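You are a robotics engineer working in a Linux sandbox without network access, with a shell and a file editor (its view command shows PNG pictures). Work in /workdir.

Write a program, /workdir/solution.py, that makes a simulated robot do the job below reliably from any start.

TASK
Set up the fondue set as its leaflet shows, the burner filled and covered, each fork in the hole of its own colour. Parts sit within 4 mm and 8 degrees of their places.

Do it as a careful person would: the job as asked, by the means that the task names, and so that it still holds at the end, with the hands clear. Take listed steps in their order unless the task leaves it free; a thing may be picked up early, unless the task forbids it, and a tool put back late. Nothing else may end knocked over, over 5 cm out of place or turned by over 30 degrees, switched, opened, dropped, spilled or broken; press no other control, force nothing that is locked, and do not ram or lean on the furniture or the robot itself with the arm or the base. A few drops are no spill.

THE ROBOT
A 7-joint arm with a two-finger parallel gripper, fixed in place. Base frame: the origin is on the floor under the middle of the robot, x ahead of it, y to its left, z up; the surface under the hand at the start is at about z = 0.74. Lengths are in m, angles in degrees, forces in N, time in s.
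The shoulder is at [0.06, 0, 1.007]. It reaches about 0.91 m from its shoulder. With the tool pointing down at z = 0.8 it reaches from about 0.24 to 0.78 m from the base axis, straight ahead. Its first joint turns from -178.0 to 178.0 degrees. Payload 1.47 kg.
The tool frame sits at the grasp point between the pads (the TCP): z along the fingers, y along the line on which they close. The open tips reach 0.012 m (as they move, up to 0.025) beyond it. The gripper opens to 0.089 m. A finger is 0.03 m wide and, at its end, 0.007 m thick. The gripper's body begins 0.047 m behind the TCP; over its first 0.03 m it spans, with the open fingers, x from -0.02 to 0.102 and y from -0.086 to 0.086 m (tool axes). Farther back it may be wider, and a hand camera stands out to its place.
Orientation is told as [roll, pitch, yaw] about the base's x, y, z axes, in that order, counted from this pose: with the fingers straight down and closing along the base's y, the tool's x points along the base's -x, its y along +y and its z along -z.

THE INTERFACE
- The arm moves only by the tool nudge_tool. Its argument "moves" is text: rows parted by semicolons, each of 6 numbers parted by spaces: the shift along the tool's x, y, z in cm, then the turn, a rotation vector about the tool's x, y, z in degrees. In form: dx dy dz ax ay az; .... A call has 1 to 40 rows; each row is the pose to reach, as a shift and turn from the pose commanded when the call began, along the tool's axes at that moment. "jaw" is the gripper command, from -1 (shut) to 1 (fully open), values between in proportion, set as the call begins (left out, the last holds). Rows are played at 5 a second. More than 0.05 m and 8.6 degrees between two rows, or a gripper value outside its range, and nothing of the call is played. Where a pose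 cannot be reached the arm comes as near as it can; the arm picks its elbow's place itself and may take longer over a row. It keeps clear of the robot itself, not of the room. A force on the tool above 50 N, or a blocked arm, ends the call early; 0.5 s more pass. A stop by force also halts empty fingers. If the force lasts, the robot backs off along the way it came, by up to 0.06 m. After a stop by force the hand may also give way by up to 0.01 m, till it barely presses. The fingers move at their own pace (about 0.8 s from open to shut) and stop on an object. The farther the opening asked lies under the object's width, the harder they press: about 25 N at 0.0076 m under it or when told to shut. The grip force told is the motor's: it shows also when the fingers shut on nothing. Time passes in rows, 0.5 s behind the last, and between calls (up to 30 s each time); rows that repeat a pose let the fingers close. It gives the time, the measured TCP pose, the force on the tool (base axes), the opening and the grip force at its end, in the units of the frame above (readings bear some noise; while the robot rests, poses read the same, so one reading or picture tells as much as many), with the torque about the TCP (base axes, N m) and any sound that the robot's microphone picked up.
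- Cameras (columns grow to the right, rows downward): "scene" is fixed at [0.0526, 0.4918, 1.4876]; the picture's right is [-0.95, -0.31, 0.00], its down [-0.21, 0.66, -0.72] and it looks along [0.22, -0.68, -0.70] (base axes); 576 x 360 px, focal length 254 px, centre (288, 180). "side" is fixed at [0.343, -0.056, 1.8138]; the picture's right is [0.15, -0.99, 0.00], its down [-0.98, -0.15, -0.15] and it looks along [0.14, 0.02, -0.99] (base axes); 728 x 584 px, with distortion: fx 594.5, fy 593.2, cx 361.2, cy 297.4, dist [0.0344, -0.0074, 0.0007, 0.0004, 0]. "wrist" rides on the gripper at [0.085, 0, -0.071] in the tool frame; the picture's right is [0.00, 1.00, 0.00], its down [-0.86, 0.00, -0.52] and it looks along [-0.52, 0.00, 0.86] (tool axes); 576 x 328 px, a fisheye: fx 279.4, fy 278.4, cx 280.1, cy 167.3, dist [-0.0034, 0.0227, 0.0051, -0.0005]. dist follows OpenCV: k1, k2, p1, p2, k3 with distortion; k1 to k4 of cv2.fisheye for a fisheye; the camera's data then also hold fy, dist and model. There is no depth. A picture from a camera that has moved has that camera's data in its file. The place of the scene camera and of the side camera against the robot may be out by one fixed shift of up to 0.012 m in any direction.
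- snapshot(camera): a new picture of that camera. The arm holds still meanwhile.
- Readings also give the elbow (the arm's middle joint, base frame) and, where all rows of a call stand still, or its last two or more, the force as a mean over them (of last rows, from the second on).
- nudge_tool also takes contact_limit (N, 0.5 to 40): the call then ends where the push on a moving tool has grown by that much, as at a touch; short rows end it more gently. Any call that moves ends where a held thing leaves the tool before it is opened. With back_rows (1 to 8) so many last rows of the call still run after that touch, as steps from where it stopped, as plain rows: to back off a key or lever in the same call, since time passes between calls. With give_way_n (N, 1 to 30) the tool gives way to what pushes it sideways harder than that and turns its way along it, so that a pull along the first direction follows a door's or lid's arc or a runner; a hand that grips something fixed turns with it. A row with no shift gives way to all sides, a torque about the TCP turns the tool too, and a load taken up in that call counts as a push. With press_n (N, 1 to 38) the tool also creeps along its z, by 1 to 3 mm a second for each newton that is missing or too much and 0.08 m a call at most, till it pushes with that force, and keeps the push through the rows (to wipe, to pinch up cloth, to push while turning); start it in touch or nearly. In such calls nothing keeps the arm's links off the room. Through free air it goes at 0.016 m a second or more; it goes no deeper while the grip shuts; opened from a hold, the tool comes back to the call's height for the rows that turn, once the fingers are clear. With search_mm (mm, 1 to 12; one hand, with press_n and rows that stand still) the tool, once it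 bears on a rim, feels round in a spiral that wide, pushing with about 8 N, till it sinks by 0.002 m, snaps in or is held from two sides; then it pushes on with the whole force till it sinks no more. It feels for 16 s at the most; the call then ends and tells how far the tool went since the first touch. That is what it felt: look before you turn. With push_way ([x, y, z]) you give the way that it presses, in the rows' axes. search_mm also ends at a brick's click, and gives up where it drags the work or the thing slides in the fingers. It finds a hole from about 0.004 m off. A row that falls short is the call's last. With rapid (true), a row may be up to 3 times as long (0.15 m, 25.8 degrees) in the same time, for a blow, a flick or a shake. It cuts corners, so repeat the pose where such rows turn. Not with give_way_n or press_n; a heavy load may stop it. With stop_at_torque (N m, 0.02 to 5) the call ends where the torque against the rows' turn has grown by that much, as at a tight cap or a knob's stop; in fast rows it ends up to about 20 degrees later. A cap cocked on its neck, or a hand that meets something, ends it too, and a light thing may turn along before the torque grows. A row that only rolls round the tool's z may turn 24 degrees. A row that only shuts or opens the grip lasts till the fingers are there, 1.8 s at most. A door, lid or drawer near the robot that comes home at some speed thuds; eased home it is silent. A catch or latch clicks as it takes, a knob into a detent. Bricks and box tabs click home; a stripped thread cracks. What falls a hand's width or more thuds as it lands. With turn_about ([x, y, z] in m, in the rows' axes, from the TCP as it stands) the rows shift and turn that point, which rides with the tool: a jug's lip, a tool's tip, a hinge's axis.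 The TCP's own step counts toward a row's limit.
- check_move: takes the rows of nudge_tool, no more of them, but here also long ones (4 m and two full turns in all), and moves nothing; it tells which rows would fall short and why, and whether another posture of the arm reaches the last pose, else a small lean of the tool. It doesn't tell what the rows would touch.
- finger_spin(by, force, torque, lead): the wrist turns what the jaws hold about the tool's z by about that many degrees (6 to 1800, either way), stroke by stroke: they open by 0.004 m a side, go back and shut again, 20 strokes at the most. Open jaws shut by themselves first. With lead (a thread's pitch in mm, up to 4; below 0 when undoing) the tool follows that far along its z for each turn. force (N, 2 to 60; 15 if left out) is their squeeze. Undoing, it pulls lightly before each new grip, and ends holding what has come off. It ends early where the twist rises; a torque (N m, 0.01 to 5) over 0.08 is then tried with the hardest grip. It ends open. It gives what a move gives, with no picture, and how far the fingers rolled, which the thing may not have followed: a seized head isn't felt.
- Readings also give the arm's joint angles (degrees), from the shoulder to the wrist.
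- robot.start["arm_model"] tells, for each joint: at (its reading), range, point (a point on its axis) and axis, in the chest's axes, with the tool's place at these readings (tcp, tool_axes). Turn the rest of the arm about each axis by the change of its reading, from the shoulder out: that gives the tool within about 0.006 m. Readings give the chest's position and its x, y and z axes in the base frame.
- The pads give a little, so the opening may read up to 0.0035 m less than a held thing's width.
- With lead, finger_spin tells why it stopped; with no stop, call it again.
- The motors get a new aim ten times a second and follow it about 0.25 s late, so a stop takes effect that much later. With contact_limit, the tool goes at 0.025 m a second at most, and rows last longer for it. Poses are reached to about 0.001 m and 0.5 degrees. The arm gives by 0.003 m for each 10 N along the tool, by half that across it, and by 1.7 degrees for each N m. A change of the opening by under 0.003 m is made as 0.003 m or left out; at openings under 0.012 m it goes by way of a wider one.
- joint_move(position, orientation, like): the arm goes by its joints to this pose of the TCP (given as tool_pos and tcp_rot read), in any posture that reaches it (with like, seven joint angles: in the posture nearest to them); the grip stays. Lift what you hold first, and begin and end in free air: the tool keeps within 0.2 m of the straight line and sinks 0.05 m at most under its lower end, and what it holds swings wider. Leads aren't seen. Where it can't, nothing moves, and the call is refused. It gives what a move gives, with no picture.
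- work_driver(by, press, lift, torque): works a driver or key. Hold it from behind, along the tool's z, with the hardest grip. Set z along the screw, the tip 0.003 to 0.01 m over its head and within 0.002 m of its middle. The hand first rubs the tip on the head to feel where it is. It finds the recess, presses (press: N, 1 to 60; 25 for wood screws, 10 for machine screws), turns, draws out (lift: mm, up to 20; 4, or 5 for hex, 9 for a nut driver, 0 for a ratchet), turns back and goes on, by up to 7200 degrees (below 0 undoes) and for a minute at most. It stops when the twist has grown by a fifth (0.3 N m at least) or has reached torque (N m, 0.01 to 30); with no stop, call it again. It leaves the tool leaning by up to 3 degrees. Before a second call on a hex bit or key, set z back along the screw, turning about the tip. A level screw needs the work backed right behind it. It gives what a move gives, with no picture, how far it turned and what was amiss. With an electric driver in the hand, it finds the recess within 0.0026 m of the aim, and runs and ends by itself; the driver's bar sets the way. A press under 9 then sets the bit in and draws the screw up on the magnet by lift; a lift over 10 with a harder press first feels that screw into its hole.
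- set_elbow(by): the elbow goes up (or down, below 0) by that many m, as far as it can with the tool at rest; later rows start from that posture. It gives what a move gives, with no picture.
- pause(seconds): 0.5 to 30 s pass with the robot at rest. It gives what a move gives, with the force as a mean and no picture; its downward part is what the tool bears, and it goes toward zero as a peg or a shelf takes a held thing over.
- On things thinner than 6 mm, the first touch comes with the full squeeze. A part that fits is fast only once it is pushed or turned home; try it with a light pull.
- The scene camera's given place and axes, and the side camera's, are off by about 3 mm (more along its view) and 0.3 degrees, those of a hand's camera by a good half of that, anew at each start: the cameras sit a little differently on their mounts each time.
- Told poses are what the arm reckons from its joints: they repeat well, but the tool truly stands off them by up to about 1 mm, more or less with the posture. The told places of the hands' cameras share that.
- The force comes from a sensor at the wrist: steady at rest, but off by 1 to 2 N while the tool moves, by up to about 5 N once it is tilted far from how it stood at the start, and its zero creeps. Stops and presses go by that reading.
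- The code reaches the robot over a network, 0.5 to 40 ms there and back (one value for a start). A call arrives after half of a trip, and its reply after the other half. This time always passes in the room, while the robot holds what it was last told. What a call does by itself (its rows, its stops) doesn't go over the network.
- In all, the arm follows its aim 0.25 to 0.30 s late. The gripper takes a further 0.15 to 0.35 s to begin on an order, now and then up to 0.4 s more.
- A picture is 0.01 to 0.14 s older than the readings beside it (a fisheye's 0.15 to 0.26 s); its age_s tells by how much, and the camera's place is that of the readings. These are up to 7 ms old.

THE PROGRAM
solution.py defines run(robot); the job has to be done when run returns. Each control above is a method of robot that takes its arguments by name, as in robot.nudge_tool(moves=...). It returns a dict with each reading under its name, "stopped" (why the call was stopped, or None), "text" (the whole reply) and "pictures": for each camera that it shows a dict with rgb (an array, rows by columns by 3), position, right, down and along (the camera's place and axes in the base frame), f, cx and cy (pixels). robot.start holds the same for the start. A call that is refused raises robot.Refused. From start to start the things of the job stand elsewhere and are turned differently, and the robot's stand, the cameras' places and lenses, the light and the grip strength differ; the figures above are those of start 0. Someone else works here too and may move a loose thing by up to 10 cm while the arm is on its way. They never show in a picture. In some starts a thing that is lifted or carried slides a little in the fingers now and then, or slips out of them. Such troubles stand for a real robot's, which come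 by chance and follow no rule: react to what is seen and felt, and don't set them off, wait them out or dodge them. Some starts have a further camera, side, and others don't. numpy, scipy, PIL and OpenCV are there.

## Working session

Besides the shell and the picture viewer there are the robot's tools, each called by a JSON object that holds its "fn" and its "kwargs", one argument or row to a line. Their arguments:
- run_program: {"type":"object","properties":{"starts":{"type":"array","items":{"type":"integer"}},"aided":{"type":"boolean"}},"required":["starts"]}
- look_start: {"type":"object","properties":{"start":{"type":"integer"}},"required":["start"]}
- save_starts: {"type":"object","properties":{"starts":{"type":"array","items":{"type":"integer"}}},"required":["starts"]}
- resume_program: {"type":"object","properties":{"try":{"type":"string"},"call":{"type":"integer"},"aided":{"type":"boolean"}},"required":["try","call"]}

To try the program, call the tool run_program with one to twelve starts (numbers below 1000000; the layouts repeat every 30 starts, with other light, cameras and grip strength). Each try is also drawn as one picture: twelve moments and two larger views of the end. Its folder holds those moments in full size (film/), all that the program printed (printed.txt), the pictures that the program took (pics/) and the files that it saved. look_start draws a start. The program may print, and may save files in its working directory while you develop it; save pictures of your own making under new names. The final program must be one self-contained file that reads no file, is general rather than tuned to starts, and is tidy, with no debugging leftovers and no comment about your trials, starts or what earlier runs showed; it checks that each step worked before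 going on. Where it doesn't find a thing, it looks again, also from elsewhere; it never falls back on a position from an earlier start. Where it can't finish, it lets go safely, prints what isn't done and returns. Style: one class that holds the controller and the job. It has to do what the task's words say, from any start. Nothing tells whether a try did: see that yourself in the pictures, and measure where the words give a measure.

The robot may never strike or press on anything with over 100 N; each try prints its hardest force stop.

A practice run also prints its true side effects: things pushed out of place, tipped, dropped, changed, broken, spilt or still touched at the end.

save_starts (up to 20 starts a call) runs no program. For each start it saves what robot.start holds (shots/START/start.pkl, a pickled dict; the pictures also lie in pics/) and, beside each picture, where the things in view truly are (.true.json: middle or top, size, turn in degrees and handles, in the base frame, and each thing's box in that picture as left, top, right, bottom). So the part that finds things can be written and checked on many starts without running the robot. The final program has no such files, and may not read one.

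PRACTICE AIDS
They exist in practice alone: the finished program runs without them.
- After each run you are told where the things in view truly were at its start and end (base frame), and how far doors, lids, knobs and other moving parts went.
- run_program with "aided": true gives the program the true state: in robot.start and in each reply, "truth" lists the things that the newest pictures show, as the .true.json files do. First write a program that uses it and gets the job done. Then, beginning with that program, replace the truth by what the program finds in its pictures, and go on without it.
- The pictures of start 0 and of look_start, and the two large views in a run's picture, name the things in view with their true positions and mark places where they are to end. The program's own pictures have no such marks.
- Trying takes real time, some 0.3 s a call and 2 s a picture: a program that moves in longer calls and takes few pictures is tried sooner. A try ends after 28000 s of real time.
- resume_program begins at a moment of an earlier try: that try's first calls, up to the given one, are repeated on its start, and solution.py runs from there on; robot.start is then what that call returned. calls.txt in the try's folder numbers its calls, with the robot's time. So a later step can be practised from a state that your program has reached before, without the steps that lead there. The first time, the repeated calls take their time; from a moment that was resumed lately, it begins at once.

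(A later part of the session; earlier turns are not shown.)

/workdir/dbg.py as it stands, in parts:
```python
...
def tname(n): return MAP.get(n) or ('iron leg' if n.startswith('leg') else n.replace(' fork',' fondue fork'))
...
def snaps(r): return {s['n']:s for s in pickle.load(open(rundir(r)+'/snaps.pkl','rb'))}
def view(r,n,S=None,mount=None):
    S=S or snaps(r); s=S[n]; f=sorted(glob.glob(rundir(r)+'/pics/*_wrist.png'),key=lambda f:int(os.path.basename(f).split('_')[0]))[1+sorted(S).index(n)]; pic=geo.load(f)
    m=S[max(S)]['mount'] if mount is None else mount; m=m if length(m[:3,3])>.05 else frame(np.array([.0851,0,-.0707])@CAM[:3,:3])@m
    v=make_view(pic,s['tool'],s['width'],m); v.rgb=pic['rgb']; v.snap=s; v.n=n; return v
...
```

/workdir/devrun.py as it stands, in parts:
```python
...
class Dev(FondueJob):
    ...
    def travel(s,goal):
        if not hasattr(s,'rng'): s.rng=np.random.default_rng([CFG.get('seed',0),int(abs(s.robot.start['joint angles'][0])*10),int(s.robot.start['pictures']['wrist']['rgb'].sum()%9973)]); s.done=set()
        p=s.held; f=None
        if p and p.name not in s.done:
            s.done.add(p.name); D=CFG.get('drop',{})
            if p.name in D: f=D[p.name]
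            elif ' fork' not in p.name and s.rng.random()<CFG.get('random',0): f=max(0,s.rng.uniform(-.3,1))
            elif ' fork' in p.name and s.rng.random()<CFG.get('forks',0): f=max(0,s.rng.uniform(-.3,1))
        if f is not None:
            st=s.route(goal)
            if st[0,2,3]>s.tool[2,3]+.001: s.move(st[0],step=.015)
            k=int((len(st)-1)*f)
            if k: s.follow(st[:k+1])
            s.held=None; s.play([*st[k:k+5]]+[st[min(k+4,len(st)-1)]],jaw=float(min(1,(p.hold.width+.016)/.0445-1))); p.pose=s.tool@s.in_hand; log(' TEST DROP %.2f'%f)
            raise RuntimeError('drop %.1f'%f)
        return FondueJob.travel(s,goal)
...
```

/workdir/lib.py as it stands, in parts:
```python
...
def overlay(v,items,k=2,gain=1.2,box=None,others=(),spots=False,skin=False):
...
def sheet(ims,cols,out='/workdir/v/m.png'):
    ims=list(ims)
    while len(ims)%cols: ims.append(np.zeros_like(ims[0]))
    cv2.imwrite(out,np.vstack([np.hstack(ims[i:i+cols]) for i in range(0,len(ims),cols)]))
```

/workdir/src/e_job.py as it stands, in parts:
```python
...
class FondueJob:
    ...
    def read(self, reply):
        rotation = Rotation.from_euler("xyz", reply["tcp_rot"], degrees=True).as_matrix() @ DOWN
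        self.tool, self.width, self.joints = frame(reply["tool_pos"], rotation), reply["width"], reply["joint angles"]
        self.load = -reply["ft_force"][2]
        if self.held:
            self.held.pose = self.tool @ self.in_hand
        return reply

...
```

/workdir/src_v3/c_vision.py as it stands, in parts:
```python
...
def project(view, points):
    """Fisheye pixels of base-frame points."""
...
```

{"fn": "run_program", "kwargs": {
  "starts": [46,49,50,54,55,57],
  "aided": true
}}

```text
start 46: the program ran to its end; ended at 899 s after 384 calls; force stops 0; side effects: none; picture: runs/031_start46/film.png
truly, at the start (base frame, m): burner cup middle [0.477, -0.042, 0.764], turned -15.0 degrees; fuel gel insert middle [0.654, -0.222, 0.767], turned -104.0 degrees; brass burner collar middle [0.506, -0.207, 0.764], turned 95.0 degrees; snuffer middle [0.74, -0.194, 0.764], turned 31.0 degrees; iron leg middle [0.48, 0.375, 0.805], turned -90.0 degrees; iron leg middle [0.48, 0.325, 0.805], turned -90.0 degrees; iron leg middle [0.48, 0.275, 0.805], turned -90.0 degrees; iron pot ring middle [0.59, 0.31, 0.758], turned -90.0 degrees; fondue pot middle [0.702, 0.388, 0.785], turned -90.0 degrees; fork ring middle [0.704, 0.22, 0.765], turned -90.0 degrees; red fondue fork middle [0.73, -0.07, 0.821], turned -90.0 degrees; yellow fondue fork middle [0.68, -0.115, 0.821], turned -90.0 degrees; green fondue fork middle [0.68, -0.025, 0.821], turned -90.0 degrees; blue fondue fork middle [0.73, -0.115, 0.821], turned -90.0 degrees; white fondue fork middle [0.68, -0.07, 0.821], turned -90.0 degrees; purple fondue fork middle [0.73, -0.025, 0.821], turned -90.0 degrees
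truly, at the end (base frame, m): burner cup middle [0.551, 0.11, 0.773], turned -30.0 degrees; fuel gel insert middle [0.551, 0.111, 0.78], turned -104.0 degrees; brass burner collar middle [0.55, 0.11, 0.79], turned 106.0 degrees; snuffer middle [0.55, 0.11, 0.809], turned 43.0 degrees; iron leg middle [0.48, 0.375, 0.805], turned -90.0 degrees; iron leg middle [0.48, 0.325, 0.805], turned -90.0 degrees; iron leg middle [0.591, 0.147, 0.811], turned -113.0 degrees; iron pot ring middle [0.59, 0.31, 0.758], turned -90.0 degrees; fondue pot middle [0.702, 0.388, 0.785], turned -90.0 degrees; fork ring middle [0.704, 0.22, 0.765], turned -90.0 degrees; red fondue fork middle [0.73, -0.07, 0.821], turned -90.0 degrees; yellow fondue fork middle [0.68, -0.115, 0.821], turned -90.0 degrees; green fondue fork middle [0.68, -0.025, 0.821], turned -90.0 degrees; blue fondue fork middle [0.73, -0.115, 0.821], turned -90.0 degrees; white fondue fork middle [0.68, -0.07, 0.821], turned -90.0 degrees; purple fondue fork middle [0.73, -0.025, 0.821], turned -90.0 degrees
burner cup: drop 0.2
fuel gel: drop 0.8
collar: drop 0.4
snuffer: drop 0.5
leg 1: drop 0.8
Stopped: leg 1: it was not found. Not done: leg 1, leg 2, leg 3, pot ring, pot, fork ring, blue fork, white fork, green fork, purple fork, yellow fork, red fork.
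worst 1.4 
calls 382 pics 90 t 889.8 cpu 343 MB 431

start 49: the program ran to its end; ended at 794 s after 417 calls; force stops 0; side effects: none; picture: runs/031_start49/film.png
truly, at the start (base frame, m): burner cup middle [0.592, -0.191, 0.764], turned 177.0 degrees; fuel gel insert middle [0.697, 0.115, 0.767], turned 90.0 degrees; brass burner collar middle [0.58, -0.04, 0.764], turned -90.0 degrees; snuffer middle [0.472, -0.189, 0.764], turned 20.0 degrees; iron leg middle [0.48, 0.375, 0.805], turned -90.0 degrees; iron leg middle [0.48, 0.325, 0.805], turned -90.0 degrees; iron leg middle [0.48, 0.275, 0.805], turned -90.0 degrees; iron pot ring middle [0.59, 0.31, 0.758], turned -90.0 degrees; fondue pot middle [0.702, 0.388, 0.785], turned -90.0 degrees; fork ring middle [0.704, 0.22, 0.765], turned -90.0 degrees; red fondue fork middle [0.73, -0.07, 0.821], turned -90.0 degrees; yellow fondue fork middle [0.68, -0.115, 0.821], turned -90.0 degrees; green fondue fork middle [0.68, -0.025, 0.821], turned -90.0 degrees; blue fondue fork middle [0.73, -0.115, 0.821], turned -90.0 degrees; white fondue fork middle [0.68, -0.07, 0.821], turned -90.0 degrees; purple fondue fork middle [0.73, -0.025, 0.821], turned -90.0 degrees
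truly, at the end (base frame, m): burner cup middle [0.55, 0.111, 0.773], turned 179.0 degrees; fuel gel insert middle [0.55, 0.11, 0.78], turned 60.0 degrees; brass burner collar middle [0.549, 0.11, 0.79], turned -99.0 degrees; snuffer middle [0.549, 0.11, 0.809], turned 21.0 degrees; iron leg middle [0.48, 0.375, 0.805], turned -90.0 degrees; iron leg middle [0.465, 0.163, 0.76], turned 143.0 degrees; iron leg middle [0.62, 0.111, 0.812], turned -146.0 degrees; iron pot ring middle [0.59, 0.31, 0.758], turned -90.0 degrees; fondue pot middle [0.702, 0.388, 0.785], turned -90.0 degrees; fork ring middle [0.704, 0.22, 0.765], turned -90.0 degrees; red fondue fork middle [0.73, -0.07, 0.821], turned -90.0 degrees; yellow fondue fork middle [0.68, -0.115, 0.821], turned -90.0 degrees; green fondue fork middle [0.68, -0.025, 0.821], turned -90.0 degrees; blue fondue fork middle [0.73, -0.115, 0.821], turned -90.0 degrees; white fondue fork middle [0.68, -0.07, 0.821], turned -90.0 degrees; purple fondue fork middle [0.73, -0.025, 0.821], turned -90.0 degrees
burner cup: drop 0.0
collar: drop 0.5
snuffer: drop 0.7
leg 1: drop 0.4
leg 2: drop 0.5
leg 2: there is no room to grip it
leg 2: there is no room to grip it
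leg 2: there is no room to grip it
leg 2: there is no room to grip it
leg 2: there is no room to grip it
leg 2: there is no room to grip it
leg 2: there is no room to grip it
leg 2: there is no room to grip it
leg 2: there is no room to grip it
Stopped: leg 2: it could not be set up. Not done: leg 2, leg 3, pot ring, pot, fork ring, blue fork, white fork, green fork, purple fork, yellow fork, red fork.
worst 1.0 
calls 415 pics 94 t 793.5 cpu 219 MB 348

start 50: the program ran to its end; ended at 978 s after 424 calls; force stops 0; side effects: none; picture: runs/031_start50/film.png
truly, at the start (base frame, m): burner cup middle [0.751, -0.302, 0.764], turned -38.0 degrees; fuel gel insert middle [0.595, -0.308, 0.767], turned 168.0 degrees; brass burner collar middle [0.575, -0.179, 0.764], turned -94.0 degrees; snuffer middle [0.673, -0.302, 0.764], turned -161.0 degrees; iron leg middle [0.48, 0.275, 0.805], turned -90.0 degrees; iron leg middle [0.48, 0.225, 0.805], turned -90.0 degrees; iron leg middle [0.48, 0.175, 0.805], turned -90.0 degrees; iron pot ring middle [0.59, 0.21, 0.758], turned -90.0 degrees; fondue pot middle [0.662, 0.385, 0.783], turned 3.0 degrees; fork ring middle [0.704, 0.12, 0.765], turned -90.0 degrees; red fondue fork middle [0.73, -0.17, 0.821], turned -90.0 degrees; yellow fondue fork middle [0.68, -0.215, 0.821], turned -90.0 degrees; green fondue fork middle [0.68, -0.125, 0.821], turned -90.0 degrees; blue fondue fork middle [0.73, -0.215, 0.821], turned -90.0 degrees; white fondue fork middle [0.68, -0.17, 0.821], turned -90.0 degrees; purple fondue fork middle [0.73, -0.125, 0.821], turned -90.0 degrees
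truly, at the end (base frame, m): burner cup middle [0.55, 0.01, 0.773], turned -1.0 degrees; fuel gel insert middle [0.551, 0.01, 0.78], turned -162.0 degrees; brass burner collar middle [0.551, 0.01, 0.79], turned -92.0 degrees; snuffer middle [0.55, 0.009, 0.809], turned -130.0 degrees; iron leg middle [0.515, 0.071, 0.812], turned -120.0 degrees; iron leg middle [0.515, -0.051, 0.812], turned -135.0 degrees; iron leg middle [0.62, 0.01, 0.812], turned -120.0 degrees; iron pot ring middle [0.56, 0.011, 0.857], turned -90.0 degrees; fondue pot middle [0.551, 0.009, 0.889], turned -91.0 degrees; fork ring middle [0.708, 0.129, 0.765], turned -1.0 degrees; red fondue fork middle [0.73, -0.17, 0.821], turned -90.0 degrees; yellow fondue fork middle [0.68, -0.215, 0.821], turned -90.0 degrees; green fondue fork middle [0.68, -0.125, 0.821], turned -90.0 degrees; blue fondue fork middle [0.73, -0.215, 0.821], turned -90.0 degrees; white fondue fork middle [0.68, -0.17, 0.821], turned -90.0 degrees; purple fondue fork middle [0.73, -0.125, 0.821], turned -90.0 degrees
burner cup: drop 0.9
collar: drop 0.0
pot ring: drop 0.2
pot: drop 0.7
fork ring: drop 0.5
Stopped: fork ring: it was not found. Not done: fork ring, blue fork, white fork, green fork, purple fork, yellow fork, red fork.
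worst 1.4 
calls 422 pics 84 t 947.8 cpu 485 MB 406

start 54: the program ran to its end; ended at 1460 s after 598 calls; force stops 0; side effects: none; picture: runs/031_start54/film.png
truly, at the start (base frame, m): burner cup middle [0.626, -0.076, 0.764], turned -139.0 degrees; fuel gel insert middle [0.595, 0.036, 0.767], turned -2.0 degrees; brass burner collar middle [0.489, -0.092, 0.764], turned 108.0 degrees; snuffer middle [0.743, -0.064, 0.764], turned 103.0 degrees; iron leg middle [0.48, 0.475, 0.805], turned -90.0 degrees; iron leg middle [0.48, 0.425, 0.805], turned -90.0 degrees; iron leg middle [0.48, 0.375, 0.805], turned -90.0 degrees; iron pot ring middle [0.59, 0.41, 0.758], turned -90.0 degrees; fondue pot middle [0.702, 0.488, 0.785], turned -90.0 degrees; fork ring middle [0.704, 0.32, 0.765], turned -90.0 degrees; red fondue fork middle [0.73, 0.03, 0.821], turned -90.0 degrees; yellow fondue fork middle [0.68, -0.015, 0.821], turned -90.0 degrees; green fondue fork middle [0.68, 0.075, 0.821], turned -90.0 degrees; blue fondue fork middle [0.73, -0.015, 0.821], turned -90.0 degrees; white fondue fork middle [0.68, 0.03, 0.821], turned -90.0 degrees; purple fondue fork middle [0.73, 0.075, 0.821], turned -90.0 degrees
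truly, at the end (base frame, m): burner cup middle [0.55, 0.21, 0.773], turned -139.0 degrees; fuel gel insert middle [0.551, 0.21, 0.78], turned 55.0 degrees; brass burner collar middle [0.55, 0.211, 0.79], turned 100.0 degrees; snuffer middle [0.549, 0.211, 0.809], turned 58.0 degrees; iron leg middle [0.515, 0.271, 0.812], turned -150.0 degrees; iron leg middle [0.515, 0.15, 0.812], turned -171.0 degrees; iron leg middle [0.62, 0.211, 0.812], turned -150.0 degrees; iron pot ring middle [0.561, 0.21, 0.857], turned -90.0 degrees; fondue pot middle [0.552, 0.21, 0.889], turned -90.0 degrees; fork ring middle [0.683, 0.345, 0.765], turned -48.0 degrees; red fondue fork middle [0.73, 0.03, 0.821], turned -90.0 degrees; yellow fondue fork middle [0.68, -0.015, 0.821], turned -90.0 degrees; green fondue fork middle [0.68, 0.075, 0.821], turned -90.0 degrees; blue fondue fork middle [0.73, -0.015, 0.821], turned -90.0 degrees; white fondue fork middle [0.68, 0.03, 0.821], turned -90.0 degrees; purple fondue fork middle [0.73, 0.075, 0.821], turned -90.0 degrees
burner cup: drop 0.0
fuel gel: drop 0.1
collar: drop 0.9
snuffer: drop 0.6
leg 2: drop 0.4
pot ring: drop 0.1
pot: drop 0.3
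fork ring: drop 0.9
Stopped: fork ring: it was not found. Not done: fork ring, blue fork, white fork, green fork, purple fork, yellow fork, red fork.
worst 2.0 
calls 596 pics 123 t 1429.4 cpu 630 MB 441

start 55: the program ran to its end; ended at 995 s after 518 calls; force stops 0; side effects: none; picture: runs/031_start55/film.png
truly, at the start (base frame, m): burner cup middle [0.436, -0.395, 0.761], turned -135.0 degrees; fuel gel insert middle [0.609, -0.27, 0.767], turned 13.0 degrees; brass burner collar middle [0.751, -0.413, 0.764], turned 92.0 degrees; snuffer middle [0.62, -0.373, 0.764], turned 70.0 degrees; iron leg middle [0.48, 0.175, 0.805], turned -90.0 degrees; iron leg middle [0.48, 0.125, 0.805], turned -90.0 degrees; iron leg middle [0.48, 0.075, 0.805], turned -90.0 degrees; iron pot ring middle [0.59, 0.11, 0.758], turned -90.0 degrees; fondue pot middle [0.613, 0.286, 0.783], turned 173.0 degrees; fork ring middle [0.704, 0.02, 0.765], turned -90.0 degrees; red fondue fork middle [0.73, -0.27, 0.821], turned -90.0 degrees; yellow fondue fork middle [0.68, -0.315, 0.821], turned -90.0 degrees; green fondue fork middle [0.68, -0.225, 0.821], turned -90.0 degrees; blue fondue fork middle [0.73, -0.315, 0.821], turned -90.0 degrees; white fondue fork middle [0.68, -0.27, 0.821], turned -90.0 degrees; purple fondue fork middle [0.73, -0.225, 0.821], turned -90.0 degrees
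truly, at the end (base frame, m): burner cup middle [0.55, -0.09, 0.773], turned -63.0 degrees; fuel gel insert middle [0.549, -0.09, 0.78], turned -48.0 degrees; brass burner collar middle [0.549, -0.089, 0.79], turned 106.0 degrees; snuffer middle [0.549, -0.089, 0.809], turned 90.0 degrees; iron leg middle [0.545, 0.198, 0.761], turned -55.0 degrees; iron leg middle [0.515, -0.149, 0.812], turned -132.0 degrees; iron leg middle [0.619, -0.089, 0.812], turned -106.0 degrees; iron pot ring middle [0.59, 0.11, 0.758], turned -90.0 degrees; fondue pot middle [0.616, 0.29, 0.782], turned 174.0 degrees; fork ring middle [0.704, 0.02, 0.765], turned -90.0 degrees; red fondue fork middle [0.729, -0.269, 0.821], turned -76.0 degrees; yellow fondue fork middle [0.678, -0.313, 0.823], turned -84.0 degrees; green fondue fork middle [0.679, -0.224, 0.821], turned -86.0 degrees; blue fondue fork middle [0.73, -0.314, 0.821], turned -90.0 degrees; white fondue fork middle [0.68, -0.269, 0.821], turned -89.0 degrees; purple fondue fork middle [0.729, -0.224, 0.821], turned -78.0 degrees
burner cup: drop 0.8
fuel gel: drop 0.3
collar: drop 0.0
snuffer: drop 0.0
leg 1: drop 0.2
leg 2: drop 0.9
leg 3: drop 0.0
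leg 3: there is no room to grip it
leg 3: there is no room to grip it
leg 3: there is no room to grip it
leg 3: there is no room to grip it
leg 3: there is no room to grip it
leg 3: there is no room to grip it
leg 3: there is no room to grip it
leg 3: there is no room to grip it
leg 3: there is no room to grip it
Stopped: leg 3: it could not be set up. Not done: leg 3, pot ring, pot, fork ring, blue fork, white fork, green fork, purple fork, yellow fork, red fork.
worst 1.7 
calls 516 pics 114 t 994.5 cpu 271 MB 349

start 57: the program ran to its end; ended at 797 s after 349 calls; force stops 0; side effects: none; picture: runs/031_start57/film.png
truly, at the start (base frame, m): burner cup middle [0.487, -0.04, 0.764], turned -90.0 degrees; fuel gel insert middle [0.489, -0.2, 0.767], turned 75.0 degrees; brass burner collar middle [0.589, -0.049, 0.764], turned 5.0 degrees; snuffer middle [0.672, -0.22, 0.764], turned -74.0 degrees; iron leg middle [0.48, 0.375, 0.805], turned -90.0 degrees; iron leg middle [0.48, 0.325, 0.805], turned -90.0 degrees; iron leg middle [0.48, 0.275, 0.805], turned -90.0 degrees; iron pot ring middle [0.59, 0.31, 0.758], turned -90.0 degrees; fondue pot middle [0.654, 0.457, 0.785], turned -179.0 degrees; fork ring middle [0.704, 0.22, 0.765], turned -90.0 degrees; red fondue fork middle [0.73, -0.07, 0.821], turned -90.0 degrees; yellow fondue fork middle [0.68, -0.115, 0.821], turned -90.0 degrees; green fondue fork middle [0.68, -0.025, 0.821], turned -90.0 degrees; blue fondue fork middle [0.73, -0.115, 0.821], turned -90.0 degrees; white fondue fork middle [0.68, -0.07, 0.821], turned -90.0 degrees; purple fondue fork middle [0.73, -0.025, 0.821], turned -90.0 degrees
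truly, at the end (base frame, m): burner cup middle [0.55, 0.11, 0.773], turned -90.0 degrees; fuel gel insert middle [0.55, 0.111, 0.78], turned 100.0 degrees; brass burner collar middle [0.55, 0.111, 0.79], turned 150.0 degrees; snuffer middle [0.55, 0.111, 0.809], turned -20.0 degrees; iron leg middle [0.48, 0.375, 0.805], turned -90.0 degrees; iron leg middle [0.48, 0.325, 0.805], turned -90.0 degrees; iron leg middle [0.512, 0.239, 0.802], turned -100.0 degrees; iron pot ring middle [0.59, 0.31, 0.758], turned -90.0 degrees; fondue pot middle [0.654, 0.457, 0.785], turned -179.0 degrees; fork ring middle [0.704, 0.22, 0.765], turned -90.0 degrees; red fondue fork middle [0.73, -0.07, 0.821], turned -90.0 degrees; yellow fondue fork middle [0.68, -0.115, 0.821], turned -90.0 degrees; green fondue fork middle [0.68, -0.025, 0.821], turned -90.0 degrees; blue fondue fork middle [0.73, -0.115, 0.821], turned -90.0 degrees; white fondue fork middle [0.68, -0.07, 0.821], turned -90.0 degrees; purple fondue fork middle [0.73, -0.025, 0.821], turned -90.0 degrees
burner cup: drop 0.0
collar: drop 0.1
snuffer: drop 0.8
leg 1: drop 0.2
Stopped: leg 1: it was not found. Not done: leg 1, leg 2, leg 3, pot ring, pot, fork ring, blue fork, white fork, green fork, purple fork, yellow fork, red fork.
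worst 1.0 
calls 347 pics 77 t 779.9 cpu 295 MB 430
```

```bash
cd /workdir; export OMP_NUM_THREADS=1; python3 - <<'EOF'
from dbg import *
ims=[]
for r,name in (('031_start46','leg 1'),('031_start49','leg 2'),('031_start55','leg 3'),('031_start57','leg 1'),('031_start50','fork ring'),('031_start54','fork ring')):
    S=snaps(r); last=0; L=open(f'runs/{r}/events.txt').read().split('\n'); i=max(k for k,l in enumerate(L) if 'TEST DROP' in l)
    N=[int(l.split()[0][1:]) for l in L[i:] if l.endswith('snap')]; N=[n for n in N if n in S]
    p=S[N[0]]['parts'][name][0]; T=[t for n in N for t in S[n]['truth'] if t['name']==tname(name) and (t['tilt']>3 or name=='fork ring')]; t=T[0]
    print(r,N[:6],len(N),t['centre'],t['tilt'],[l[:95] for l in L[i:] if l.startswith((' find '+name,' inspect'))][:3])
    for n in N[:3]:
        v=view(r,n,S); u=project(v,np.array(t['centre'])); im=overlay(v,[],k=1.6)
        ims.append(cv2.putText(cv2.getRectSubPix(im,(240,240),(float(u[0]*1.6),float(u[1]*1.6))),r[-2:]+':'+str(n),(3,14),0,.5,(0,255,255),1))
sheet(ims,6)
EOF
```

```text
Traceback (most recent call last):
  File "<stdin>", line 6, in <module>
IndexError: list index out of range
```

View /workdir/v/m.png

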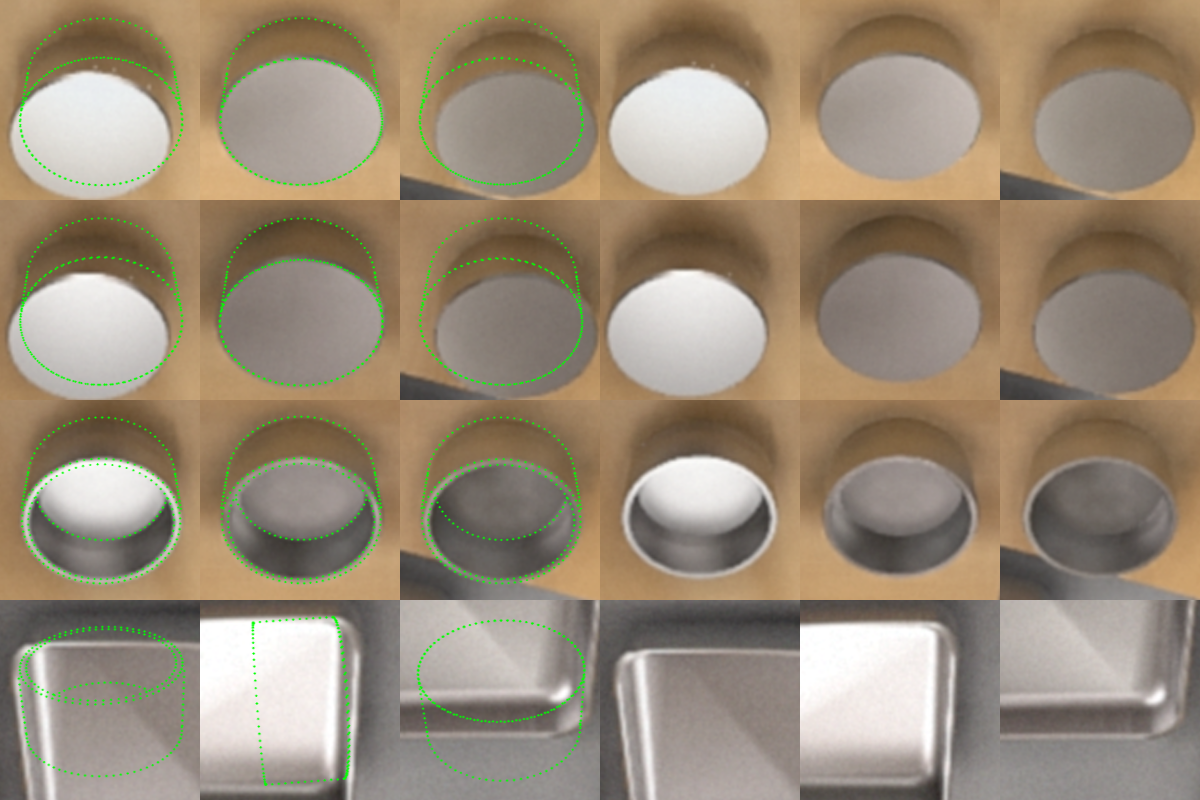

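```bash
cd /workdir && wc -l src/*.py && cat src/0_head.py src/a_geom.py src/b_shapes.py
```

```text
    7 src/0_head.py
   85 src/a_geom.py
  224 src/b_shapes.py
  362 src/c_vision.py
  218 src/d_plan.py
  569 src/e_job.py
 1465 total
"""Sets up the fondue set as its leaflet shows, by sight with the wrist camera."""
from types import SimpleNamespace as Record

import cv2
import numpy as np
from scipy.ndimage import minimum_filter1d
from scipy.spatial.transform import Rotation

# ---------------------------------------------------------------- geometry

UP = np.array([0.0, 0.0, 1.0])
DOWN = np.diag([-1.0, 1.0, -1.0])


def turn(vector):
    """Rotation matrix of a rotation vector in radians, or of a stack of them."""
    return Rotation.from_rotvec(vector).as_matrix()


def turn_vector(rotation):
    return Rotation.from_matrix(rotation).as_rotvec()


def spin(degrees, axis=UP):
    return turn(np.radians(degrees)[..., None] * np.array(axis))


def frame(position=(0, 0, 0), rotation=np.eye(3)):
    """A 4 x 4 pose, or a stack of them."""
    pose = np.zeros(np.broadcast_shapes(np.shape(position)[:-1], np.shape(rotation)[:-2]) + (4, 4))
    pose[..., :3, :3], pose[..., :3, 3], pose[..., 3, 3] = rotation, position, 1
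    return pose


def raised(pose, height):
    return frame(np.multiply.outer(height, UP)) @ pose


def stepped(pose, step, pivot):
    """A pose shifted by step[:3] and turned by step[3:] about a pivot, all in its parent frame."""
    return frame(pivot + step[..., :3], turn(step[..., 3:])) @ frame(-pivot) @ pose


def carry(pose, points):
    """Points of a pose's frame, told in its parent frame."""
    return points @ np.swapaxes(pose[..., :3, :3], -1, -2) + pose[..., None, :3, 3]


def middle(shape, pose, scale=1.0):
    """Where a thing's middle is; with another scale, a point lower or higher on its axis."""
    return pose[..., :3, 3] + pose[..., :3, 2] * float(scale * shape.height / 2)


def flipped(shape, pose):
    """A thing's pose with its ends swapped."""
    return pose @ frame(UP * shape.height, DOWN)


def inside(pose, points):
    """Points of the parent frame, told in the pose's frame."""
    return (points - pose[:3, 3]) @ pose[:3, :3]


def heading(pose):
    """The turn of a pose about the vertical, in degrees, apart from its lean."""
    return np.degrees(np.arctan2(pose[..., 1, 0] - pose[..., 0, 1], pose[..., 0, 0] + pose[..., 1, 1]))


def lean(pose):
    """Angle in degrees between a pose's z axis and the vertical."""
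    return np.degrees(np.arccos(np.clip(pose[..., 2, 2], -1, 1)))


def on_side(pose):
    return abs(lean(pose) - 90) < 35


def wrap(degrees, period=360):
    return (degrees + period / 2) % period - period / 2


def polar(radius, degrees, z=0.0):
    a = np.radians(degrees)
    return np.stack(np.broadcast_arrays(radius * np.cos(a), radius * np.sin(a), z), -1)


def grid(*axes):
    return np.stack(np.meshgrid(*axes, indexing="ij"), -1).reshape(-1, len(axes))


def length(vectors):
    return np.sqrt((vectors * vectors).sum(-1))


# ---------------------------------------------------------------- the things

# Ranges of log(red / green), log(blue / green) and log(brightness against the board's wood).
TINTS = {
    "iron": ((0.03, 0.22), (-0.28, -0.02), (-3.0, -0.55)),
    "black": ((-0.04, 0.14), (-0.15, 0.04), (-3.0, -0.8)),
    "steel": ((-0.05, 0.08), (-0.10, 0.05), (-0.9, 1.0)),
    "white": ((-0.03, 0.09), (-0.14, 0.01), (-0.45, 1.0)),
    "cream": ((0.03, 0.11), (-0.25, -0.11), (-0.8, 0.6)),
    "brass": ((0.05, 0.50), (-1.80, -0.64), (-1.7, 1.0)),
    "brown": ((0.33, 0.68), (-0.70, -0.15), (-1.6, -0.28)),
    "gel": ((-0.90, -0.14), (0.12, 0.50), (-1.6, 0.7)),
    "bare": ((-0.05, 0.60), (-1.00, 0.00), (-3.0, 1.0)),
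    "red": ((0.60, 2.00), (-0.60, 0.05), (-1.6, 0.7)),
    "yellow": ((0.05, 0.32), (-2.20, -0.70), (-1.0, 0.7)),
    "green": ((-1.50, -0.30), (-1.10, -0.25), (-1.6, 0.7)),
    "blue": ((-0.70, -0.08), (0.28, 1.00), (-1.6, 0.7)),
    "purple": ((0.18, 0.90), (0.28, 1.10), (-1.6, 0.7)),
}
SHINY = ("steel", "brass", "white")
CELL = 0.002
COLOURS = ["red", "yellow", "green", "blue", "white", "purple"]

# Sizes of the things are in mm, from the middle of a thing's foot.
AXIS = np.zeros((1, 3))
SOCKETS = polar(70.1, np.arange(3) * 120)
HOLES = polar(39.2, np.arange(6) * 60 - 90)


def at(centres, *rows):
    return [(x, y, *row) for x, y, _ in centres for row in rows]


def hoop(radius, z, count=12):
    return polar(radius, (np.arange(count) + 0.5) * 360 / count, z)


def rod(low, high, count=4):
    return np.outer(np.linspace(low, high, count), UP)


def facing(points, normals):
    """Spots that show only from the side to which their normals point."""
    return np.hstack(np.broadcast_arrays(points, normals))


def circles(centres, *rows):
    """Edge points and their directions, for rows of (radius, z)."""
    edges = []
    for x, y, radius, z in at(centres, *rows):
        angles = np.linspace(0, 360, int(np.clip(3 * radius, 20, 100)), endpoint=False)
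        edges += list(np.hstack([polar(radius, angles, z) + [x, y, 0], polar(1, angles + 90)]))
    return edges


def lines(*corners, count=10):
    """Edge points and their directions along a chain of corners."""
    corners = np.array(corners, float)
    return [np.r_[a + t * (b - a), (b - a) / length(b - a)]
            for a, b in zip(corners, corners[1:]) for t in np.linspace(0.12, 0.88, count)]


def make_shape(tubes=(), boxes=(), rims=(), edges=(), soles=(), walls=(), paint=(), period=0, holed=False,
               fixed=False):
    """The model of a thing, in m.

    Its solid is made of tubes (x, y, inner, outer, low, high) and boxes (two corners). Its outline is
    made of rims (edges seen from anywhere above), further edges, soles (edges seen only from below) and
    round walls (x, y, radius, low, high). Paint lists (tint, spots that show it, spots beside the thing
    that don't). Period is the turn after which it looks the same, 0 for a round thing. Slender things
    may stand in a holed one; a fixed one never moves.
    """
    def in_metres(rows):
        return np.reshape([[*row, 0, 0, 0][:6] for row in rows], (-1, 6)) / [1000, 1000, 1000, 1, 1, 1]

    spots = [(point, tint, own) for tint, *sets in paint
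             for points, own in zip(sets, (1, 0)) for point in points]
    flanks = [edge for x, y, radius, low, high in walls[:1] for side in (-1, 1)
              for edge in lines((x, y + side * radius, low), (x, y + side * radius, high))]
    shape = Record(tubes=np.reshape(tubes, (-1, 6)) / 1000, boxes=np.reshape(boxes, (-1, 2, 3)) / 1000,
                   walls=np.reshape(walls, (-1, 5)) / 1000, edges=in_metres([*rims, *edges]), soles=in_metres(soles),
                   rims=in_metres(rims[::len(rims) // 30 + 1]), period=period, holed=holed, fixed=fixed,
                   tints=np.float32([TINTS[s[1]] for s in spots]), own=np.float32([s[2] for s in spots]),
                   shiny=np.float32([s[1] in SHINY for s in spots]))
    shape.spots, shape.normals = np.hsplit(np.float32(in_metres([s[0] for s in spots])), 2)
    shape.flanks = np.vstack([shape.rims[::4], in_metres(flanks)])
    shape.skin = skin(shape)
    shape.height = shape.skin[:, 2].max()
    shape.slender = bool(shape.height > 8 * length(shape.skin[:, :2]).max())
    shape.balance = UP * np.average(shape.skin[:, 2], weights=length(shape.skin[:, :2]) ** 2)
    shape.radius = length(shape.skin - UP * shape.height / 2).max()
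    return shape


def skin(shape):
    """Points spread over a shape's outer faces."""
    points = [grid(*box.T) for box in shape.boxes]
    for x, y, _, outer, low, high in shape.tubes:
        count = int(np.clip(outer * 700, 8, 36))
        points += [hoop(outer, z, count) + [x, y, 0] for z in np.linspace(low, high, int((high - low) / 0.014) + 2)]
    return np.vstack(points)


def distance(thing, points, filled=False):
    """How far points lie outside a thing's solid; filled counts its hollows as solid."""
    local = inside(thing.pose.astype(points.dtype), points)
    nearest = np.full(points.shape[:-1], np.inf, points.dtype)
    for x, y, inner, outer, low, high in thing.shape.tubes.tolist():
        r, z = np.sqrt((local[..., 0] - x) ** 2 + (local[..., 1] - y) ** 2), local[..., 2]
        across = np.maximum(r - outer, inner - r) if inner and not filled else r - outer
        along = np.maximum(z - high, low - z)
        nearest = np.minimum(nearest, np.where((across > 0) & (along > 0), np.sqrt(across ** 2 + along ** 2),
                                               np.maximum(across, along)))
    for low, high in thing.shape.boxes.astype(points.dtype):
        out = np.maximum(low - local, local - high)
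        nearest = np.minimum(nearest, length(np.maximum(out, 0)) + np.minimum(out.max(-1), 0))
    return nearest


def relief(things, low, high):
    """The highest solid point of these things within a box, for each cell of its floor."""
    heights = np.full(np.int32((high - low)[:2] / CELL) + 1, low[2], np.float32)
    for thing in things:
        corners = carry(thing.pose, thing.shape.skin)
        first, last = np.maximum(corners.min(0), low), np.minimum(corners.max(0), high)
        points = np.float32(grid(*(np.arange(b, a, -0.002) for a, b in zip(first, last))))
        points = points[distance(thing, points) < 0.0005]
        np.maximum.at(heights, tuple(np.int32((points - low)[:, :2] / CELL - 1e-3).T), points[:, 2])
    return heights


def resting(shape, leans, things, low, high, stride):
    """Poses of a thing at rest on others within a box: at every stride-th cell, those that no nearby lean lets sink."""
    border = int(length(shape.skin - shape.balance).max() / CELL) + 2
    heights = relief(things, low - [border * CELL, border * CELL, 0], high + [border * CELL, border * CELL, 0])
    heights[heights > high[2] - 1e-4] = 9
    rows, columns = (np.arange(border, size - border, stride) for size in heights.shape)
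    spots, poses = low[:2] + (grid(rows, columns) - border + 0.5) * CELL, []
    ways, angles = np.transpose([(way, angle) for angle in leans for way in np.linspace(
        0, 360, int(np.ceil(30 * np.sin(np.radians(angle)) ** 0.6 - 0.1)) or 1, endpoint=False)])
    tilts = spin(ways) @ spin(angles, [0, 1, 0]) @ spin(-ways * bool(shape.period))
    for rotations in tilts @ spin(np.arange(0, shape.period or 1, 15))[:, None]:
        levels = np.zeros((len(tilts), len(rows), len(columns)), np.float32)
        for level, points in zip(levels, np.float32((shape.skin - shape.balance) @ rotations.transpose(0, 2, 1))):
            for (i, j), z in zip(np.int32(np.round(points[:, :2] / CELL)) + border, points[:, 2]):
                np.maximum(level, heights[i::stride, j::stride][:len(rows), :len(columns)] - z, out=level)
        levels = levels.reshape(len(tilts), -1)
        for level, rotation in zip(levels, rotations):
            steady = (level < levels[rotations[:, :, 2] @ rotation[:, 2] > 0.96].min(0) + 0.0005) & (level < 2)
            poses.append(np.float32(frame(np.c_[spots, level][steady], rotation) @ frame(-shape.balance)))
    return np.concatenate(poses)


def fork_shape(colour):
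    return make_shape(
        tubes=at(AXIS, (0, 1.5, 0, 56), (0, 4.3, 56, 68.3), (0, 7, 68.3, 128.5), (0, 5.3, 128.5, 130.8)),
        rims=circles(AXIS, (5.3, 130.8)), edges=circles(AXIS, (7, 107.5), (7, 68.3)),
        walls=at(AXIS, (7, 69, 128), (1.5, 24, 52)),
        paint=[(colour, np.vstack([rod(112, 128), hoop(3.5, 129, 4)]), hoop(15, 126, 4)), ("brown", rod(71, 92))])


PLATE = make_shape(
    tubes=at(AXIS, (0, 91, 0, 9.3), (26.2, 29.5, 9.3, 13.5)) + at(SOCKETS, (5.5, 11, 9.3, 21)),
    rims=circles(AXIS, (91, 9.3)) + circles(SOCKETS, (5.5, 21), (11, 21)),
    edges=circles(AXIS, (91, 0)) + circles(SOCKETS, (11, 9.3)),
    paint=[("iron", np.vstack([hoop(45, 9, 6), hoop(83, 9)]), hoop(100, 0))], period=120, fixed=True)
CUP = make_shape(
    tubes=at(AXIS, (22.5, 25, 0, 24.4), (0, 23, 0, 3.7)),
    rims=circles(AXIS, (24.4, 24.4), (22.5, 24.4)), edges=circles(AXIS, (22.5, 3.7), (25, 0)),
    soles=circles(AXIS, (24.9, -0.1), (25, 24)), walls=at(AXIS, (25, 1, 23.5)),
    paint=[("steel", np.vstack([hoop(9, 12, 6), hoop(17, 15, 6)]), hoop(36, 12, 6))])
GEL = make_shape(
    tubes=at(AXIS, (0, 20.5, 0, 30.3)),
    rims=circles(AXIS, (19.3, 30.5)), edges=circles(AXIS, (20.5, 25), (20.5, 4.9)),
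    soles=circles(AXIS, (20.3, -0.1)), walls=at(AXIS, (20.5, 2, 29)),
    paint=[("gel", facing(np.vstack([hoop(7, 30, 4), hoop(15, 30, 8)]), UP), hoop(28, 30, 6)),
           ("gel", facing(hoop(20.5, 15), hoop(1, 0))), ("bare", facing(hoop(11, 0, 5), -UP))])
COLLAR = make_shape(
    tubes=at(AXIS, (26, 28.5, 0, 25.3), (16.4, 28.5, 21, 25.3)),
    rims=circles(AXIS, (27.3, 25.5), (16.9, 25.5)), edges=circles(AXIS, (28.5, 0), (16.2, 22)),
    soles=circles(AXIS, (25.8, 0), (28.5, 24)), walls=at(AXIS, (28.5, 1, 24)),
    paint=[("brass", np.vstack([hoop(20, 24, 8), hoop(25, 22, 8)]), hoop(40, 12, 6))])
SNUFFER = make_shape(
    tubes=at(AXIS, (0, 15, 0, 4), (0, 22.1, 4, 7.5), (0, 7.6, 7.5, 24)),
    rims=circles(AXIS, (22.1, 7.5), (6.6, 24)), edges=circles(AXIS, (7.4, 8)),
    soles=circles(AXIS, (22.1, 4), (15, 0)), walls=at(AXIS, (7.6, 9, 22)),
    paint=[("black", facing(np.vstack([rod(12, 22), hoop(4, 18, 4)]), UP)), ("steel", hoop(17.5, 7.5, 10)),
           ("steel", facing(hoop(8, 0, 6), -UP))])
LEG = make_shape(
    tubes=at(AXIS, (0, 2.8, 0, 100.4), (0, 4.7, 2.8, 97.6), (0, 8.35, 10.3, 90.1)),
    rims=circles(AXIS, (8.35, 90.1), (2.8, 100.4)), edges=circles(AXIS, (8.35, 10.3), (2.8, 0)),
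    walls=at(AXIS, (8.35, 10.3, 90.1), (4.7, 91, 97.6), (4.7, 2.8, 9.4)),
    paint=[("iron", np.vstack([rod(20, 96, 8), hoop(5, 84, 4)]), hoop(18, 88, 4))])
RING = make_shape(
    tubes=at(AXIS, (46.2, 61.5, 0, 11.6)) + at(SOCKETS, (6.7, 11.25, 0, 11.9)),
    rims=circles(AXIS, (47, 11.6), (61.3, 11.6)) + circles(SOCKETS, (6.7, 11.9), (11.25, 11.9)),
    edges=circles(AXIS, (47, 0), (61.3, 0)) + circles(SOCKETS, (11.25, 0)),
    paint=[("iron", np.vstack([hoop(54, 8), *(hoop(9, 9, 3) + socket for socket in SOCKETS)]),
            np.vstack([hoop(34, 6, 6), hoop(74, 6, 6)]))], period=120)
POT = make_shape(
    tubes=at(AXIS, (0, 45, 0, 7.5), (0, 57, 7.5, 10.5), (53.3, 57.5, 7.5, 67.5)),
    boxes=[((-15, 56, 50), (15, 75, 55)), ((-15, -75, 50), (15, -56, 55))],
    rims=circles(AXIS, (56.3, 67.5)) + [edge for s in (1, -1) for edge in lines(
        (-14.8, 58 * s, 55), (-14.8, 75 * s, 55), (14.8, 75 * s, 55), (14.8, 58 * s, 55))],
    edges=circles(AXIS, (56.6, 7.9), (53.5, 10.3)), walls=at(AXIS, (57.5, 10, 64)),
    paint=[("cream", np.vstack([hoop(25, 66, 4), hoop(48, 66)]), hoop(66, 66, 6)),
           ("red", grid([-11, 11], [-70, -64, 64, 70], [54]), grid([-20, 20], [-69, 69], [54]))], period=180)
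FORK_RING = make_shape(
    tubes=at(AXIS, (48, 52, 0, 7), (15.8, 60, 7, 9.3), (15.8, 18.8, 9.3, 27)) + at(HOLES, (5.2, 8.8, 9.3, 20.6)),
    rims=circles(AXIS, (60.1, 9.3), (15.8, 27), (19.2, 27)) + circles(HOLES, (8.8, 20.6)),
    edges=circles(AXIS, (15.8, 7.4)) + circles(HOLES, (5.2, 20.6)),
    paint=[(colour, hoop(7, 19.5, 3) + hole) for colour, hole in zip(COLOURS, HOLES)] + [("steel", hoop(54, 9, 6))],
    period=360)
LEAFLET = make_shape(
    boxes=[((0, -210, 0), (40, 210, 300))],
    rims=lines((0, 210, 200), (0, 210, 0), (0, -210, 0), (0, -210, 200), count=20),
    paint=[("white", grid([0], np.linspace(-203, 203, 8), [7]), grid([0], np.linspace(-150, 150, 4), [-14])),
           ("white", grid([0], [-203, 203], [50, 100, 150]), grid([0], [-222, 222], [30, 80]))], period=360)
BOARD = make_shape(boxes=[((-105, -360, -12), (215, 360, 0))], fixed=True)
RACK = make_shape(boxes=[((-45, -70, -4), (45, 70, 64))], holed=True)
HOLDER = make_shape(boxes=[((-17, -72, -3), (17, 72, 12))], holed=True)
TABLE = make_shape(boxes=[((-2000, -2000, -300), (2000, 2000, 0))], fixed=True)
```

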